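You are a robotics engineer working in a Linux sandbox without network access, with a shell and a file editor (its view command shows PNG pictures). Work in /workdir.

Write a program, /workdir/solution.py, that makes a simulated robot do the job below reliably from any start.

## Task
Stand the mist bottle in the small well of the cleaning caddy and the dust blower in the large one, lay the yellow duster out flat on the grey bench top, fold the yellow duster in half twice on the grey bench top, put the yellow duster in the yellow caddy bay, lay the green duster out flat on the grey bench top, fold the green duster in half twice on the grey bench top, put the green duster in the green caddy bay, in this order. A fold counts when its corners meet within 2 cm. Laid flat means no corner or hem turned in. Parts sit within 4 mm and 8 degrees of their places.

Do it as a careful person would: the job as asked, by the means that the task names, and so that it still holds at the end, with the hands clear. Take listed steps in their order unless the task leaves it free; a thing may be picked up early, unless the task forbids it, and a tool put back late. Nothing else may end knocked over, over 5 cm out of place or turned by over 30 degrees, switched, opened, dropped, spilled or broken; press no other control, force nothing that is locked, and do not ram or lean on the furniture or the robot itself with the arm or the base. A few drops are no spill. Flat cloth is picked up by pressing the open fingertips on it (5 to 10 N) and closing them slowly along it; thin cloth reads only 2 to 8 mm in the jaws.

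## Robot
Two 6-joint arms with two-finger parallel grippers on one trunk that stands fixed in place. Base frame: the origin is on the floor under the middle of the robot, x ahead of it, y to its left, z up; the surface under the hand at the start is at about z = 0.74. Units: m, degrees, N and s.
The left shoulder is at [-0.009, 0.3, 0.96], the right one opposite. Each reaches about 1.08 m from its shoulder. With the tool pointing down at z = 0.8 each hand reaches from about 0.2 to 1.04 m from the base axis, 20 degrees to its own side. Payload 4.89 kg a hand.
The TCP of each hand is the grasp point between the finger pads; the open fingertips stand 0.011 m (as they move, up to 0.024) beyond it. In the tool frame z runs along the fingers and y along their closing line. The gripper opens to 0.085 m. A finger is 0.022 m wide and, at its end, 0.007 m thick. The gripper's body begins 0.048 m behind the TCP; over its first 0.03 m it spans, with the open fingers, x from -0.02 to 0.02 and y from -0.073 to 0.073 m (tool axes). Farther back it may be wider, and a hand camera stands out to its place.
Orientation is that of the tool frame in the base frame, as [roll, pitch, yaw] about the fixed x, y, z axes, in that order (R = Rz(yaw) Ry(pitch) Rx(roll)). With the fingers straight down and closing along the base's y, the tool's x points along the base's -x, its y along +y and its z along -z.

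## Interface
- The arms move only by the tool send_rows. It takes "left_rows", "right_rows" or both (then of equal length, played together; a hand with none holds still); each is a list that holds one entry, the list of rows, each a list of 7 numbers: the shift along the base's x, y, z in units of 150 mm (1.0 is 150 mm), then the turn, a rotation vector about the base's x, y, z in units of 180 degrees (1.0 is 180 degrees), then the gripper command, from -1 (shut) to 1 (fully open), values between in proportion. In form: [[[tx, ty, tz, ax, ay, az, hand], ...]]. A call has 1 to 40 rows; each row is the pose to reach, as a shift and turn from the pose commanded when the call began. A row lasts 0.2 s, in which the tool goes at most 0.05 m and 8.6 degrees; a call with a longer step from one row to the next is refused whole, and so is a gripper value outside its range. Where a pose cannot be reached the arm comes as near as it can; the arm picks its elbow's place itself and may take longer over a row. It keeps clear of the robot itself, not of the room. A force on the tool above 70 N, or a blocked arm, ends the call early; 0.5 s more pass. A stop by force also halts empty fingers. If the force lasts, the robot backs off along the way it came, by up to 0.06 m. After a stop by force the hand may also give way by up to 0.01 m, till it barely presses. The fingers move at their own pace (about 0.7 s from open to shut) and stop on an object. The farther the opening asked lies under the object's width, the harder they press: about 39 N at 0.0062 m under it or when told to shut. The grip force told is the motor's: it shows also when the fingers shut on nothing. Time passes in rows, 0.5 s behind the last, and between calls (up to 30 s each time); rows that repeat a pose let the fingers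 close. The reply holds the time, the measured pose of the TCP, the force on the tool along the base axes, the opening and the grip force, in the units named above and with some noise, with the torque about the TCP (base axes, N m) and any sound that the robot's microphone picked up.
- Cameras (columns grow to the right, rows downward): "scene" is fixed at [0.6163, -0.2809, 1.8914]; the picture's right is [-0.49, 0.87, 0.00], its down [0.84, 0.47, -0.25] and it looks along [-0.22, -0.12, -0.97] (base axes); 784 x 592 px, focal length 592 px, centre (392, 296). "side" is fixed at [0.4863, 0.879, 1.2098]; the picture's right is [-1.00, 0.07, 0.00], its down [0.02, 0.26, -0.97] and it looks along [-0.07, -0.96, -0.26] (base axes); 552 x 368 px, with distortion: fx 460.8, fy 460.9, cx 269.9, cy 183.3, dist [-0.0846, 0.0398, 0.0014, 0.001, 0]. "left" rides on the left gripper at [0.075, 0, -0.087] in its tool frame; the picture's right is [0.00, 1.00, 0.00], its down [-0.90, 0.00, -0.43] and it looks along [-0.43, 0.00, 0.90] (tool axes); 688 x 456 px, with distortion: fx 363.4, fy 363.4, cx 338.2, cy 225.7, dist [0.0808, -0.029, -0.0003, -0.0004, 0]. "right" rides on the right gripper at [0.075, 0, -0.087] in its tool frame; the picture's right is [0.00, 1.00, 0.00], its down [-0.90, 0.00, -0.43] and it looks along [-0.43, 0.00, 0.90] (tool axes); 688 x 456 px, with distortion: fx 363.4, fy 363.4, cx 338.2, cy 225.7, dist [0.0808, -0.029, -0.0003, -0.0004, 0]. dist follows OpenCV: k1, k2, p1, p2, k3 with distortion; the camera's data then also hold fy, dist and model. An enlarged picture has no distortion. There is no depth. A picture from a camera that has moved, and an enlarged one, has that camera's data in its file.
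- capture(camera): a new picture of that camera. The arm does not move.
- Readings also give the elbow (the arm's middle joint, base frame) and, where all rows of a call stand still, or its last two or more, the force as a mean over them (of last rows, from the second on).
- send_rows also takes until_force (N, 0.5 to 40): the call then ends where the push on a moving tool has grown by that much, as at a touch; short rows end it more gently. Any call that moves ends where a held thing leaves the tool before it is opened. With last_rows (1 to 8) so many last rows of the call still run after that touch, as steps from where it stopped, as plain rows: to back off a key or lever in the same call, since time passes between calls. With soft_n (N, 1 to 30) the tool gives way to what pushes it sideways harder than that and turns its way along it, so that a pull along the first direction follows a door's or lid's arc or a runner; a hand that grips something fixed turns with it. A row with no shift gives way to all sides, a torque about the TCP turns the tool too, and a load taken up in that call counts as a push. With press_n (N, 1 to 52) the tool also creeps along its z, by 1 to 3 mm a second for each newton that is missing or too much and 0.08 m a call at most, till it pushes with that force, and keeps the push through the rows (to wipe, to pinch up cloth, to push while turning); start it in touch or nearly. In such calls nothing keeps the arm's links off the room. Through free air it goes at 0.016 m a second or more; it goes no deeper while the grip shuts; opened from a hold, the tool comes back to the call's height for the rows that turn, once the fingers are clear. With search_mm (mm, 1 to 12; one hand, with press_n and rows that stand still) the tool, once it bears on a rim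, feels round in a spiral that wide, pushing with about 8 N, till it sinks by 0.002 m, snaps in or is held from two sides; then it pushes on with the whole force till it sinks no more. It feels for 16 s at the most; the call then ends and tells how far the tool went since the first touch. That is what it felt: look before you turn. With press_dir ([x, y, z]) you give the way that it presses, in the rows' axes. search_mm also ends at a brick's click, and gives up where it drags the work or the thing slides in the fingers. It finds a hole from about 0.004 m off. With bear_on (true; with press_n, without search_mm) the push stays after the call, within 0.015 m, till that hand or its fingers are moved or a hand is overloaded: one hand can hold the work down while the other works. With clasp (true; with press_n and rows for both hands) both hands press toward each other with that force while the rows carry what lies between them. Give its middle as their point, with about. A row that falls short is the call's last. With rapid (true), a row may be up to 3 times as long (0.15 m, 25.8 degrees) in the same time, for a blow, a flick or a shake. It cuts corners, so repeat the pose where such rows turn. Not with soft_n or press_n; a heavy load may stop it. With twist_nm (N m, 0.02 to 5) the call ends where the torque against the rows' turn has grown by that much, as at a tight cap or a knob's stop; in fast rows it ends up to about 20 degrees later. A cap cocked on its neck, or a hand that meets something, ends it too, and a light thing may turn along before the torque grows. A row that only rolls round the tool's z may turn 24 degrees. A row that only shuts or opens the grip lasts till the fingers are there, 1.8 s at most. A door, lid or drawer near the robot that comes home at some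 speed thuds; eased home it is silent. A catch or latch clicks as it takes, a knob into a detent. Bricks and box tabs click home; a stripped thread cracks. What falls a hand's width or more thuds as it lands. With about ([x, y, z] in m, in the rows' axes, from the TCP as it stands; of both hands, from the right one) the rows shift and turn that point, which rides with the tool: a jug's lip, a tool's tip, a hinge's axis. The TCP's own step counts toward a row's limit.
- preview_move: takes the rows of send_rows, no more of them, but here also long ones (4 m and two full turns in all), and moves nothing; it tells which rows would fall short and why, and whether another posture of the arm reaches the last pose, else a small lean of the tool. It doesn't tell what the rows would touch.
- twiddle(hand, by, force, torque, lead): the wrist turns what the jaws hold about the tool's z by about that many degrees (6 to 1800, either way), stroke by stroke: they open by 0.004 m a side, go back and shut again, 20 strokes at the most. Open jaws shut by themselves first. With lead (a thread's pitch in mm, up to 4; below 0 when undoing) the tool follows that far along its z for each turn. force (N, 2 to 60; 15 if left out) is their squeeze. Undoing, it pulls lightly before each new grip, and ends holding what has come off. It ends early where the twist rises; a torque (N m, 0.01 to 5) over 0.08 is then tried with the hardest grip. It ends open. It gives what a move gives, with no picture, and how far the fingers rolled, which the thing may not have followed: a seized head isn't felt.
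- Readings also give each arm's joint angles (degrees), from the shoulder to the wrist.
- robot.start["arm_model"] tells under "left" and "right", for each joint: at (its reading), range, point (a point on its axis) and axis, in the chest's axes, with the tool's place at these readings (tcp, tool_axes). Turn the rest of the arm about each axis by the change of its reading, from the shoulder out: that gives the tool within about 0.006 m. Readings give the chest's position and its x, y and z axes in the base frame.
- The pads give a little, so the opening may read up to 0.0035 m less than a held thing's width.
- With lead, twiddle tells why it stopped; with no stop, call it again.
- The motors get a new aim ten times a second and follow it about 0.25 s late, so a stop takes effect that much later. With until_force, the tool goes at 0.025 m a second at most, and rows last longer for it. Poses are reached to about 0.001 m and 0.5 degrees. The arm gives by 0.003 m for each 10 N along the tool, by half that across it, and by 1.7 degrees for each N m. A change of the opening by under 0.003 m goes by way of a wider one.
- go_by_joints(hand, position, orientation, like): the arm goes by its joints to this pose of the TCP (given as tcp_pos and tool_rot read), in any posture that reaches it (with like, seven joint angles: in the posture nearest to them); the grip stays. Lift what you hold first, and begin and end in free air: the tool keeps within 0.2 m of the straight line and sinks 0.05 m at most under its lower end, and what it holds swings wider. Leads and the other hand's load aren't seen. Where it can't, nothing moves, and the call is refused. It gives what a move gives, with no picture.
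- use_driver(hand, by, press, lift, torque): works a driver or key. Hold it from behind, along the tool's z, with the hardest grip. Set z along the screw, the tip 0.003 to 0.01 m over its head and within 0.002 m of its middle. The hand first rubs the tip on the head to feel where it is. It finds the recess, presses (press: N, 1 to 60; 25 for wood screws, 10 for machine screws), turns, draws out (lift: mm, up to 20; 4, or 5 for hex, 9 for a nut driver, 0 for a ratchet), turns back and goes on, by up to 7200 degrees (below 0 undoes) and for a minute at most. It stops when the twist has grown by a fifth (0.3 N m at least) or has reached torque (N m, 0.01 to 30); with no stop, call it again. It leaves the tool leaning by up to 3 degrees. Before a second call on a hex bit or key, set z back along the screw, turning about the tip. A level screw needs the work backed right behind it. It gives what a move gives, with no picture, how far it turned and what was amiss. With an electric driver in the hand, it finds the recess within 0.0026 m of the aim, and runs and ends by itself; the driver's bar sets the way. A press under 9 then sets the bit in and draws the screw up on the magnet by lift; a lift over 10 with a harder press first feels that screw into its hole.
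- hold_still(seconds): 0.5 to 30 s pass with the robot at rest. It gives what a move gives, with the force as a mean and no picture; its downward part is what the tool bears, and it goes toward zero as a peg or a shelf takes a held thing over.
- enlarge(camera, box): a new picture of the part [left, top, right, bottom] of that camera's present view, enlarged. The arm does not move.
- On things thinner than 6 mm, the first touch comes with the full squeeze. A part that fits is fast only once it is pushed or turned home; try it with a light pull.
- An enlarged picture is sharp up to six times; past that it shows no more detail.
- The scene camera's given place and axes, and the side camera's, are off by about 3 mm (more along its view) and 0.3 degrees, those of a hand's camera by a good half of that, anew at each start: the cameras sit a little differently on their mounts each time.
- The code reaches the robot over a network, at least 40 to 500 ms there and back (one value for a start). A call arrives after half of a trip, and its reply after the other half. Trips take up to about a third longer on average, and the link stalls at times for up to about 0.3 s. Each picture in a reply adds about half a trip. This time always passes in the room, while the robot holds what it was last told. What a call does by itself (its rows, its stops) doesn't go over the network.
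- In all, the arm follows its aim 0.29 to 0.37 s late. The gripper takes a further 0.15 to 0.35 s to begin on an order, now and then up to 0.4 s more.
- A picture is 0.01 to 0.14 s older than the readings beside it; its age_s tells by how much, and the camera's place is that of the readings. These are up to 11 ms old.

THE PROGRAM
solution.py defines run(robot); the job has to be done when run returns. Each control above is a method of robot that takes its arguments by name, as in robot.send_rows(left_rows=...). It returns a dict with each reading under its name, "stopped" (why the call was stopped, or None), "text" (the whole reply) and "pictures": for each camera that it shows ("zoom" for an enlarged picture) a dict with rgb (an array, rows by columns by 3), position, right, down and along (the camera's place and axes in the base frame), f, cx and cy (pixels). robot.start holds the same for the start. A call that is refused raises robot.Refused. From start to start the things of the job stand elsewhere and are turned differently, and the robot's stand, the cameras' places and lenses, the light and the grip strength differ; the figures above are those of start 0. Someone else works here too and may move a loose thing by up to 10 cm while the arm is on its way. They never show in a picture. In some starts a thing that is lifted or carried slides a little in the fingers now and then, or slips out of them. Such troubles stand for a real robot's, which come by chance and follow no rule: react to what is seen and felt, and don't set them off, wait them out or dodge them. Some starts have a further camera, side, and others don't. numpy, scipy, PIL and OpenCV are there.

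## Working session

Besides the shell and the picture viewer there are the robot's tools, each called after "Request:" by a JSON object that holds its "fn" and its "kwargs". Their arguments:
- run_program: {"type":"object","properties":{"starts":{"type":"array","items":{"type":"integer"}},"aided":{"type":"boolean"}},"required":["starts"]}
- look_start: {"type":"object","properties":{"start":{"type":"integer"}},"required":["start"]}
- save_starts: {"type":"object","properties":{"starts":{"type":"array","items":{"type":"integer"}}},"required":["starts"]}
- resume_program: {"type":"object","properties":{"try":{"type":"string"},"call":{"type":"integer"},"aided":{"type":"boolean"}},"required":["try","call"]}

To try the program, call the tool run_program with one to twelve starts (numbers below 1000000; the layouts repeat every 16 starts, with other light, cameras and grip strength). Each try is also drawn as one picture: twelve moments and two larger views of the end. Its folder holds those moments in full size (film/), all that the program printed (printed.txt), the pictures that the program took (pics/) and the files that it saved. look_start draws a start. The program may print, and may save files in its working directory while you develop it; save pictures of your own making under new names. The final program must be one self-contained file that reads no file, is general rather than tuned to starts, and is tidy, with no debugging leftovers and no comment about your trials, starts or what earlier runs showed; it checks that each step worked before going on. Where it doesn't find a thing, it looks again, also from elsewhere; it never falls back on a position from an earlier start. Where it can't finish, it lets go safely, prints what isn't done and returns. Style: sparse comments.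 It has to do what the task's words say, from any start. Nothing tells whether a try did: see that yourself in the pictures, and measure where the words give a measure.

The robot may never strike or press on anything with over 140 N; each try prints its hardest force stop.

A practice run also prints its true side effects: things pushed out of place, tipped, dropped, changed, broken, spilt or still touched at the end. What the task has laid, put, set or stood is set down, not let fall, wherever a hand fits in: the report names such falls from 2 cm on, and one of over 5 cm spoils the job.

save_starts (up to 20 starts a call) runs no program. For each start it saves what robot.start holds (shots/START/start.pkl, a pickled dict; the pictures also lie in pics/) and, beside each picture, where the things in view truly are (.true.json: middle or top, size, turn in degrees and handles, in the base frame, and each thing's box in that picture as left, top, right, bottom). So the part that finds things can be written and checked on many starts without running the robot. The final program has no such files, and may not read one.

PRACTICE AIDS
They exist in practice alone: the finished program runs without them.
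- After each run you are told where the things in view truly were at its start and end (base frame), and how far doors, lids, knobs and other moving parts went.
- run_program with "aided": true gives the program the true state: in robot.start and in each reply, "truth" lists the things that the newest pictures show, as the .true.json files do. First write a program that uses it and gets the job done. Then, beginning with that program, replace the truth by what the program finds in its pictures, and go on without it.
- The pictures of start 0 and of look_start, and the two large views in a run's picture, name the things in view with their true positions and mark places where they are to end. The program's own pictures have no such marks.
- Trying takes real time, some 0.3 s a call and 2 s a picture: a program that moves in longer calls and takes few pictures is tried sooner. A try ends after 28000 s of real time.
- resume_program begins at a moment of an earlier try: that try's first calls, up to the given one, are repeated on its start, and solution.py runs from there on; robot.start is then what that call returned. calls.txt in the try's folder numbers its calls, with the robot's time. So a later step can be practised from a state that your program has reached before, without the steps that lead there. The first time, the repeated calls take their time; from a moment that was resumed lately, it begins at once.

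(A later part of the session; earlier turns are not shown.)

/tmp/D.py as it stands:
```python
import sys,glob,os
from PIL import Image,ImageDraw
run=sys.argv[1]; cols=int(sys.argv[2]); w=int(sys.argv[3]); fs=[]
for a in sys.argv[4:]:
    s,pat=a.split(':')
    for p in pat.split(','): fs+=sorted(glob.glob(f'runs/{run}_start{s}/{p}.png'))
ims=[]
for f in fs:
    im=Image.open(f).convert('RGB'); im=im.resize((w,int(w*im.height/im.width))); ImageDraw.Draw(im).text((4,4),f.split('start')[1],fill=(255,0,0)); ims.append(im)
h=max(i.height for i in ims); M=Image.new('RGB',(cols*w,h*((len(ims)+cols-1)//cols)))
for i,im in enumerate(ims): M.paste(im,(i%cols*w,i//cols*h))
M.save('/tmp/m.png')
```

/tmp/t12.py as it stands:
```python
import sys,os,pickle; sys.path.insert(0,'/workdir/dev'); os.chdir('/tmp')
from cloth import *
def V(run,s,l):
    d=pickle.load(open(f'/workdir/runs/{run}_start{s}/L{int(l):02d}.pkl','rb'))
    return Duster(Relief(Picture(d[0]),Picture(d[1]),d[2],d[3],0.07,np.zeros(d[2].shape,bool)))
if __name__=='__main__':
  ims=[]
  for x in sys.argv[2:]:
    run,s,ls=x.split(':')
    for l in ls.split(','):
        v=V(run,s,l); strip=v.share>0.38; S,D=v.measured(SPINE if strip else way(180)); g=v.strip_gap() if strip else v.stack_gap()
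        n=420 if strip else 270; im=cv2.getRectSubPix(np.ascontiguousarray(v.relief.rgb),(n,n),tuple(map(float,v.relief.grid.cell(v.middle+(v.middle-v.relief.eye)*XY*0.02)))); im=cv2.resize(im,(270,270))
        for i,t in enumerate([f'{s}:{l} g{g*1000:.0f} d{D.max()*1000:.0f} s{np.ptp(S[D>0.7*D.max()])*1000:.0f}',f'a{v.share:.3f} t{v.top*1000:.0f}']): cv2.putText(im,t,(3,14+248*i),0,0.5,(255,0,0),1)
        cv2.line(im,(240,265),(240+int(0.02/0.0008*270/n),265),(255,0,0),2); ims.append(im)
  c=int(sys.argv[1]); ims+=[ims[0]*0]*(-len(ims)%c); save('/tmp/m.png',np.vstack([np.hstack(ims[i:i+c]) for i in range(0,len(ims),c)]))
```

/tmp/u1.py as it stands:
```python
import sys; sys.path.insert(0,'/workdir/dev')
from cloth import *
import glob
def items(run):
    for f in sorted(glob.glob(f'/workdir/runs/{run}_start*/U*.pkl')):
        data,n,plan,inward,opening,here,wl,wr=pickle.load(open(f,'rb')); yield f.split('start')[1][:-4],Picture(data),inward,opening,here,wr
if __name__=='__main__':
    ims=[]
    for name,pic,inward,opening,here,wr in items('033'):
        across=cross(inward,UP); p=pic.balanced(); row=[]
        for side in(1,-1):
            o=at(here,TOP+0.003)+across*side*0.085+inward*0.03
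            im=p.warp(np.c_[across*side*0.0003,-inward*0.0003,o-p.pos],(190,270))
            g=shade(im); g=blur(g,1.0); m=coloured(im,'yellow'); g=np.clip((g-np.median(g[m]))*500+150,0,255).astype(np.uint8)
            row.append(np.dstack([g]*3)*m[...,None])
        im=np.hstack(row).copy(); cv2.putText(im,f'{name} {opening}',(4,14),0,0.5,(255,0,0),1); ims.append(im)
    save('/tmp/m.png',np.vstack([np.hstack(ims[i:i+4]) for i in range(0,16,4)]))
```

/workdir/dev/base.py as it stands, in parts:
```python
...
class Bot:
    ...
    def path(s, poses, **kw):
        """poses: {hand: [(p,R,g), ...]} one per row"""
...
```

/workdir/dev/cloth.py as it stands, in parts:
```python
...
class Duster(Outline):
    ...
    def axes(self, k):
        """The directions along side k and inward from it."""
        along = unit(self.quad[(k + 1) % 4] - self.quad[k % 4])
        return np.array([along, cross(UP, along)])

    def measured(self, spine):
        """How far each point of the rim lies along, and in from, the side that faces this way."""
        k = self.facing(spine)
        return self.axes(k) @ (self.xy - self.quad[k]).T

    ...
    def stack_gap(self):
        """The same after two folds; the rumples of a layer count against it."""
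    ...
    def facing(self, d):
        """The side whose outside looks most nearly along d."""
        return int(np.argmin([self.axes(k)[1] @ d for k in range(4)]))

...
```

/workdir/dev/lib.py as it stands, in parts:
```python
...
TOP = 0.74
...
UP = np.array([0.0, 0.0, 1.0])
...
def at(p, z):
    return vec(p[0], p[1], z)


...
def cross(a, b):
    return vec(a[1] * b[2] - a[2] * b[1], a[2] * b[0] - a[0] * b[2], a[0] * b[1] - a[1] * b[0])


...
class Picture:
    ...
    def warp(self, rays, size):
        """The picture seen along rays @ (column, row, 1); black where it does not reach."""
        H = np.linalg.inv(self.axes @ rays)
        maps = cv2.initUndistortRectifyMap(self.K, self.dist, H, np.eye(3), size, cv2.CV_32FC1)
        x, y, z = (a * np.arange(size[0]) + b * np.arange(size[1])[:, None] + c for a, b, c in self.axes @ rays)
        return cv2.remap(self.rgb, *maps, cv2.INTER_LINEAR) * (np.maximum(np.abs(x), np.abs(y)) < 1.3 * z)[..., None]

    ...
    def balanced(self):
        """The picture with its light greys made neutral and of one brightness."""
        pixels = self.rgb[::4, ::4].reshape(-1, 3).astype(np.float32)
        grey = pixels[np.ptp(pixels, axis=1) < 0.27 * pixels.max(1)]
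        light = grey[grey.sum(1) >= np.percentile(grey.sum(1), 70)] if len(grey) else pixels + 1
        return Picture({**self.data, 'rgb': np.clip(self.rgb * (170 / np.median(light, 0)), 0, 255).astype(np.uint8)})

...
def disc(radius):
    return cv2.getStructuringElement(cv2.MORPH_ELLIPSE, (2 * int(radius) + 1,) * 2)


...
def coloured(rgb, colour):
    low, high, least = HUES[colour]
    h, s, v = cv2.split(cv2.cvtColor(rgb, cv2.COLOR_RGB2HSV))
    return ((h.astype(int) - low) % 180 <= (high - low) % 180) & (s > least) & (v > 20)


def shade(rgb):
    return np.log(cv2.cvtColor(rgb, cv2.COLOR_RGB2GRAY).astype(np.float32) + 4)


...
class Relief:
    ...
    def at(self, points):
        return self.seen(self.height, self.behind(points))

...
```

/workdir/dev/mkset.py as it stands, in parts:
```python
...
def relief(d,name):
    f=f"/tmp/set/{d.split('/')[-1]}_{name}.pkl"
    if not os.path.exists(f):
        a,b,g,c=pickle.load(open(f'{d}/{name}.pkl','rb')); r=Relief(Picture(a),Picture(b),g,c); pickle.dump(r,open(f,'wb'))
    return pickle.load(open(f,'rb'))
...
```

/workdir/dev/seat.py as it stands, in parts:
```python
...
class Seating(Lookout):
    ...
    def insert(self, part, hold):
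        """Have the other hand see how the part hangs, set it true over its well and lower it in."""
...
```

View /tmp/m.png

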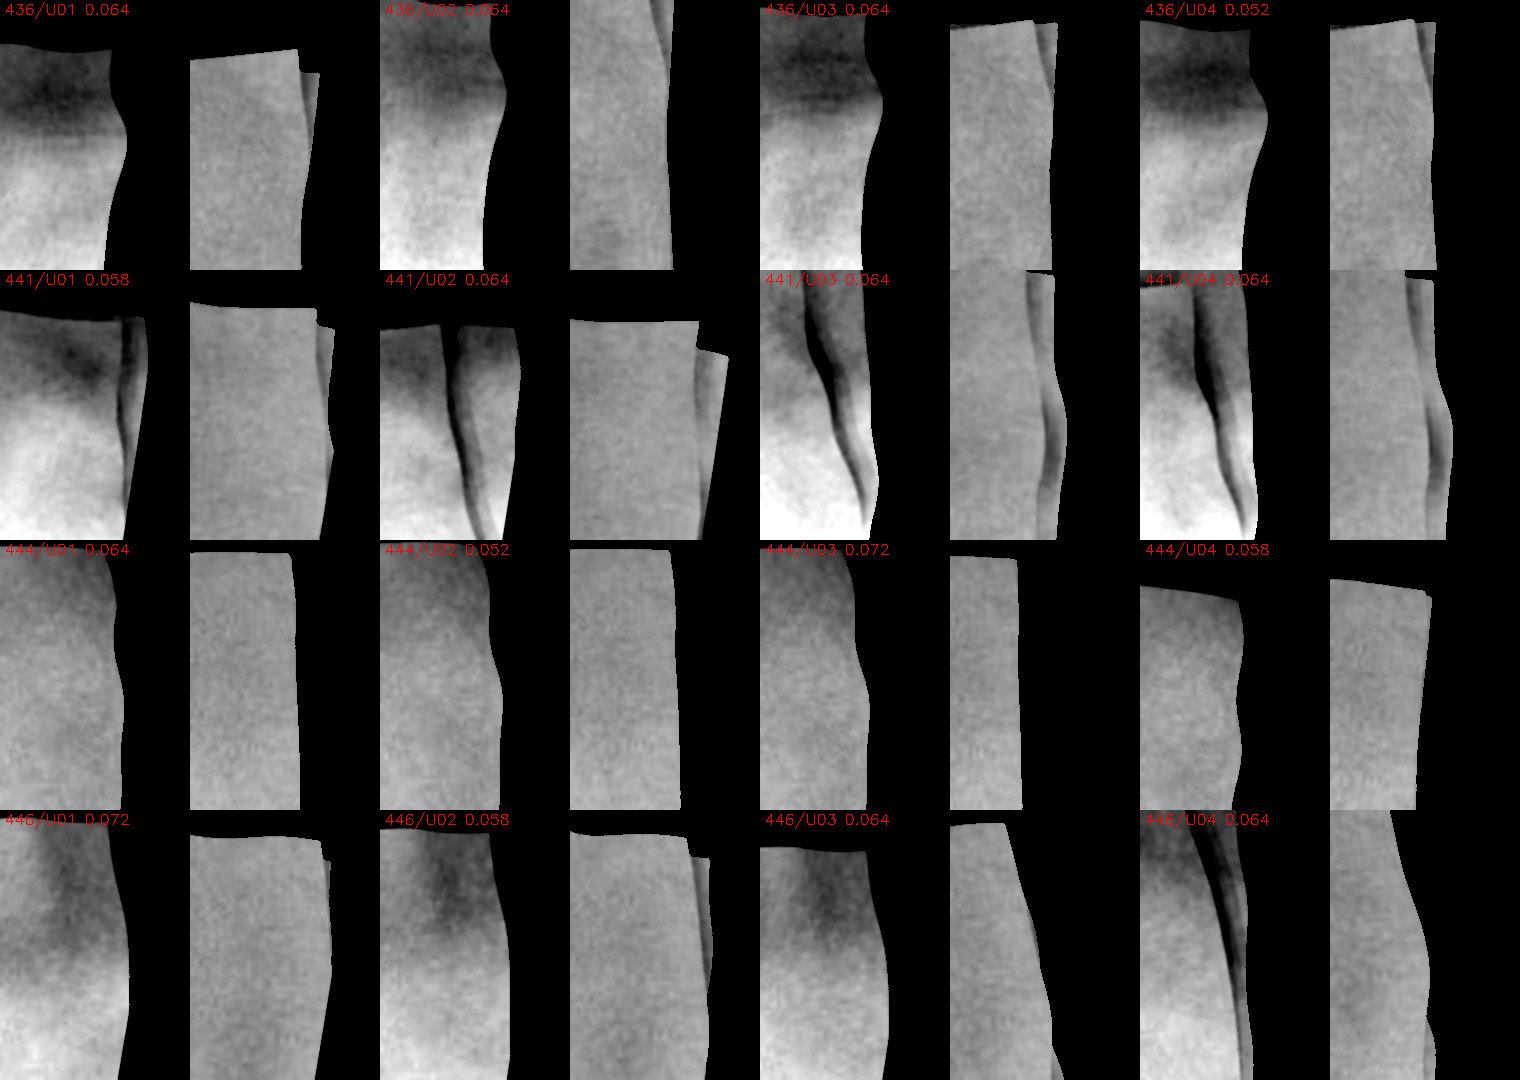

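```bash
cd /workdir; grep -B9 -A2 "MISHAP" runs/033_start436/log.txt | cut -c1-330; grep "MISHAP" runs/033_start43[25]/log.txt | cut -c1-380; grep -E "stock" runs/033_start436/log.txt | cut -c1-200; cd /tmp; cat > u2.py <<'E'
from u1 import *
def hem_ends(pic,colour,here,inward):
    out=[]
    for side in (1,-1):
        u=cross(inward,UP)*side
        rgb=pic.warp(np.c_[u*0.0005,inward*0.0005,at(here,TOP+0.003)+u*0.07-inward*0.04-pic.pos],(160,180))
        cloth=cv2.morphologyEx(coloured(rgb,colour).astype(np.uint8),cv2.MORPH_OPEN,disc(2))
        inside=cv2.erode(cloth,disc(5))>0
        g=cv2.GaussianBlur(shade(rgb),(0,0),sigmaX=0.8,sigmaY=2.5)
        drop=(np.roll(g,2,1)-np.roll(g,-2,1))*inside; drop[:,:2]=drop[:,-2:]=0
        rows=np.flatnonzero(inside.sum(1)>50)[-50:]
        ends=cloth[rows].sum(1)
        jut=(ends-drop[rows].argmax(1))*(drop[rows].max(1)>0.035)
        out.append((round(70+np.median(ends)/2),np.median(jut)/2,np.median(drop[rows].max(1)).round(3)))
    return out
for name,pic,inward,opening,here,wr in items('033'): print(name,opening,[tuple(map(float,x)) for x in hem_ends(pic.balanced(),'yellow',here,inward)])
E
python3 u2.py; grep -n "^def disc" -A3 /workdir/dev/lib.py
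```

```text
[57|214|c26] stood [0.286,0.603,-5.805] [-1.154,0.172,-5.802]
[57|214|c26] pressed left [0.8396, 0.0958, 0.7666] [-179.8, 32.1, -168.6] F[-0.18, 0.05, 2.74] w=0.038 ff=0.1
[57|214|c26] pressed right [0.9307, 0.0598, 0.766] [-180.0, 40.3, -100.0] F[0.54, 0.44, 3.17] w=0.038 ff=0.7
[60|224|c27] closed left [0.8351, 0.1135, 0.7679] [-179.8, 32.2, -168.7] F[0.7, -0.9, 3.2] w=0.0032 ff=6.3
[60|224|c27] closed right [0.9124, 0.0627, 0.7665] [180.0, 40.4, -100.1] F[0.5, -0.7, 3.1] w=0.0023 ff=6.1
[62|235|c28] pinched left [0.8353, 0.114, 0.768] [-179.9, 31.9, -168.7] F[-0.06, -0.27, 3.93] w=0.0024 ff=39.6
[62|235|c28] pinched right [0.9122, 0.063, 0.766] [180.0, 40.2, -100.1] F[-0.53, -0.29, 1.57] w=0.002 ff=39.2
[72|282|c30] taut 0.3418 pull 2.35 spin -60.41 away False 0.0024 0.002
[77|332|c33] laid False left [0.7371, 0.1793, 0.7842] [179.5, 31.2, 130.9] F[-9.5, -0.2, 28.1] w=0.0024 ff=39.8 right [0.7327, -0.1745, 0.7698] [179.9, 40.2, -160.9] F[0.4, 1.5, 1.2] w=0.002 ff=39.8
[84|356|c35] MISHAP out of reach left [0.5609, 0.4375, 0.9845] [-179.7, 0.9, 179.9] F[-0.71, 0.7, 0.32] w=0.085 ff=0.0 right [0.7335, -0.0551, 1.1345] [176.6, 4.7, 179.8] F[-0.36, 0.03, 0.73] w=0.0851 ff=0.0
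[89|365|c40] look L03 right area 0.3532 sides [0.261,0.358,0.017,0.228] top 0.039 wavy 0.01419 blunt [0.003,0.028,0.006,0.006] keen [69.,62.,58.,58.]  gaps 1 0.05094
[89|365|c40] option 1.361 [0.895,0.016] [0.736,0.175] 13 1.013
runs/033_start432/log.txt:[123|449|c59] MISHAP stopped in row 4 (left hand): the held thing left the tool; the commanded pose is now the measured one left [0.7522, -0.0636, 0.8151] [-179.9, 15.3, 129.2] F[3.7, -0.8, -4.4] w=0.0 ff=25.3 right [0.9153, -0.0885, 0.8131] [179.4, 7.3, -138.8] F[2.3, -1.4, -5.0] w=0.0028 ff=41.6
runs/033_start435/log.txt:[94|353|c45] MISHAP stopped in row 9 (left hand): the held thing left the tool; the commanded pose is now the measured one left [0.8172, 0.0347, 0.8572] [-176.4, 12.7, -167.8] F[-1.4, -1.2, -1.0] w=0.0 ff=24.6 right [0.8282, -0.1441, 0.8559] [-173.8, 6.6, -58.7] F[-0.3, 1.3, -1.7] w=0.0029 ff=44.2
[7|17|c6] stock wall 1.04 basket 0.7449 [0.51,0.33,0.74] mid 0 {yellow:[0.544,-0.726,0.74] green:[0.69,-0.743,0.74]} {mist bottle:(([0.457,-0.313,0.74] [0.003,0.008,1.])) dust blower:(([0.535,-0.043,0
436/U01 0.064 [(119.0, 0.0, 0.027000000700354576), (123.0, 3.0, 0.11999999731779099)]
436/U02 0.064 [(119.0, 0.0, 0.027000000700354576), (116.0, 4.0, 0.1080000028014183)]
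436/U03 0.064 [(118.0, 0.0, 0.03099999949336052), (116.0, 3.5, 0.10300000011920929)]
436/U04 0.052 [(119.0, 0.0, 0.03099999949336052), (116.0, 3.0, 0.11699999868869781)]
441/U01 0.058 [(130.0, 8.5, 0.13099999725818634), (128.0, 4.5, 0.1080000028014183)]
441/U02 0.064 [(127.0, 22.5, 0.21299999952316284), (132.0, 9.75, 0.08399999886751175)]
441/U03 0.064 [(116.0, 18.5, 0.15600000321865082), (116.0, 8.0, 0.08900000154972076)]
441/U04 0.064 [(118.0, 16.5, 0.17299999296665192), (116.0, 7.5, 0.0949999988079071)]
444/U01 0.064 [(120.0, 0.0, 0.02800000086426735), (116.0, 0.0, 0.017999999225139618)]
444/U02 0.052 [(118.0, 0.0, 0.02800000086426735), (116.0, 0.0, 0.01899999938905239)]
444/U03 0.072 [(114.0, 0.0, 0.02800000086426735), (106.0, 0.0, 0.01899999938905239)]
444/U04 0.058 [(116.0, 0.0, 0.026000000536441803), (115.0, 0.0, 0.017000000923871994)]
446/U01 0.072 [(120.0, 22.0, 0.04800000041723251), (127.0, 0.0, 0.023000000044703484)]
446/U02 0.058 [(120.0, 20.0, 0.04800000041723251), (127.0, 4.0, 0.14900000393390656)]
446/U03 0.064 [(119.0, 19.75, 0.04399999976158142), (106.0, 0.0, 0.017999999225139618)]
446/U04 0.064 [(114.0, 12.5, 0.2409999966621399), (104.0, 0.0, 0.017000000923871994)]
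263:def disc(radius):
264-    return cv2.getStructuringElement(cv2.MORPH_ELLIPSE, (2 * int(radius) + 1,) * 2)
265-
266-
```

```bash
cd /tmp; cat > u3.py <<'E'
import sys; sys.path.insert(0,'/tmp')
from sk import *
for run in ('032','033'):
  for d in sorted(glob.glob(f'/workdir/runs/{run}_start*')):
    s=d.split('start')[1]
    for f in sorted(glob.glob(d+'/[FG]*.png')):
        n=int(f[-6:-4]); v=V(run,s,n); k=v.facing(way(180)); ss,dd=v.measured(way(180)); g=v.stack_gap()
        if g>0.045: continue
        w=ss[dd>0.7*dd.max()]
        G=np.array(list(itertools.product(np.linspace(w.min()+0.012,w.max()-0.012,30),np.linspace(0.008,0.04,10))))
        h=v.relief.at(v.quad[k]+G@v.axes(k))
        print(run,s,f[-7:-4],f'g{g*1000:.0f}',(v.terms*1000).round(),'spine',(np.percentile(h,(50,80,95))*1000).round(),'blunt',(v.blunt*1000).round(),'wavy',round(v.wavy*1000),'share',round(v.share,3))
E
python3 u3.py; cd /workdir;  python3 /tmp/D.py 032 4 470 '400:G14' '404:G*' '412:F*,G*' '413:F13,G*' '416:F*,G*' '400:F13' '414:F30' '422:F06'
```

```text
032 400 F13 g15 [ 12.   9. -23.] spine [16. 19. 21.] blunt [6. 6. 3. 5.] wavy 4 share 0.254
032 400 F23 g39 [37. 10.  9.] spine [16. 23. 28.] blunt [ 1.  8.  6. 22.] wavy 16 share 0.256
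032 400 G14 g20 [-17.  11.  17.] spine [27. 34. 39.] blunt [ 4.  5.  3. 13.] wavy 17 share 0.226
032 404 F10 g30 [24. 16.  8.] spine [21. 25. 29.] blunt [ 3. 12.  5. 19.] wavy 16 share 0.248
032 404 F22 g26 [26.  1. -9.] spine [10. 13. 14.] blunt [5. 1. 3. 1.] wavy 4 share 0.253
032 404 G11 g37 [35.  3. 10.] spine [24. 31. 41.] blunt [ 2. 11.  7. 17.] wavy 14 share 0.248
032 404 G23 g20 [16. -0. 12.] spine [20. 24. 25.] blunt [6. 2. 4. 3.] wavy 5 share 0.248
032 406 F18 g18 [11.  3. 13.] spine [24. 30. 34.] blunt [13. 13.  8.  5.] wavy 10 share 0.235
032 412 F23 g22 [ 9.  5. 19.] spine [10. 13. 15.] blunt [6. 3. 4. 5.] wavy 4 share 0.249
032 412 G24 g12 [8. 7. 4.] spine [22. 26. 28.] blunt [1. 3. 1. 9.] wavy 7 share 0.244
032 413 F13 g8 [  7.   5. -24.] spine [19. 20. 21.] blunt [4. 4. 2. 6.] wavy 4 share 0.246
032 413 G14 g17 [ -2.  17. -18.] spine [24. 28. 31.] blunt [1. 1. 3. 8.] wavy 12 share 0.239
032 414 F09 g39 [35.  7. 16.] spine [11. 14. 16.] blunt [ 2.  1.  3. 16.] wavy 10 share 0.26
032 414 F19 g7 [-3. -5.  7.] spine [21. 27. 31.] blunt [ 4.  7. 15.  2.] wavy 10 share 0.232
032 414 F30 g11 [  8.   8. -16.] spine [12. 14. 15.] blunt [1. 2. 2. 3.] wavy 2 share 0.252
032 416 F20 g11 [  7.   8. -22.] spine [12. 15. 17.] blunt [3. 3. 3. 4.] wavy 3 share 0.251
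032 416 G21 g18 [  2.  18. -30.] spine [23. 29. 32.] blunt [13.  1.  3.  3.] wavy 10 share 0.248
032 418 F10 g24 [22.  8. -7.] spine [16. 18. 20.] blunt [ 6.  1.  5. 16.] wavy 12 share 0.255
032 422 F06 g7 [  6.   5. -26.] spine [ 9. 12. 14.] blunt [2. 1. 3. 3.] wavy 2 share 0.25
032 422 F15 g21 [13. 17. -0.] spine [19. 25. 29.] blunt [ 6. 12. 10. 16.] wavy 10 share 0.244
033 436 F11 g7 [  3.   7. -15.] spine [13. 16. 18.] blunt [4. 2. 3. 1.] wavy 3 share 0.247
033 441 F09 g31 [ 31.   3. -15.] spine [12. 14. 17.] blunt [ 5.  3.  4. 10.] wavy 8 share 0.259
033 444 F12 g10 [  3.   9. -22.] spine [17. 21. 25.] blunt [1. 4. 1. 4.] wavy 3 share 0.244
033 446 F11 g37 [17.  5. 33.] spine [18. 23. 24.] blunt [4. 3. 0. 9.] wavy 8 share 0.248
```

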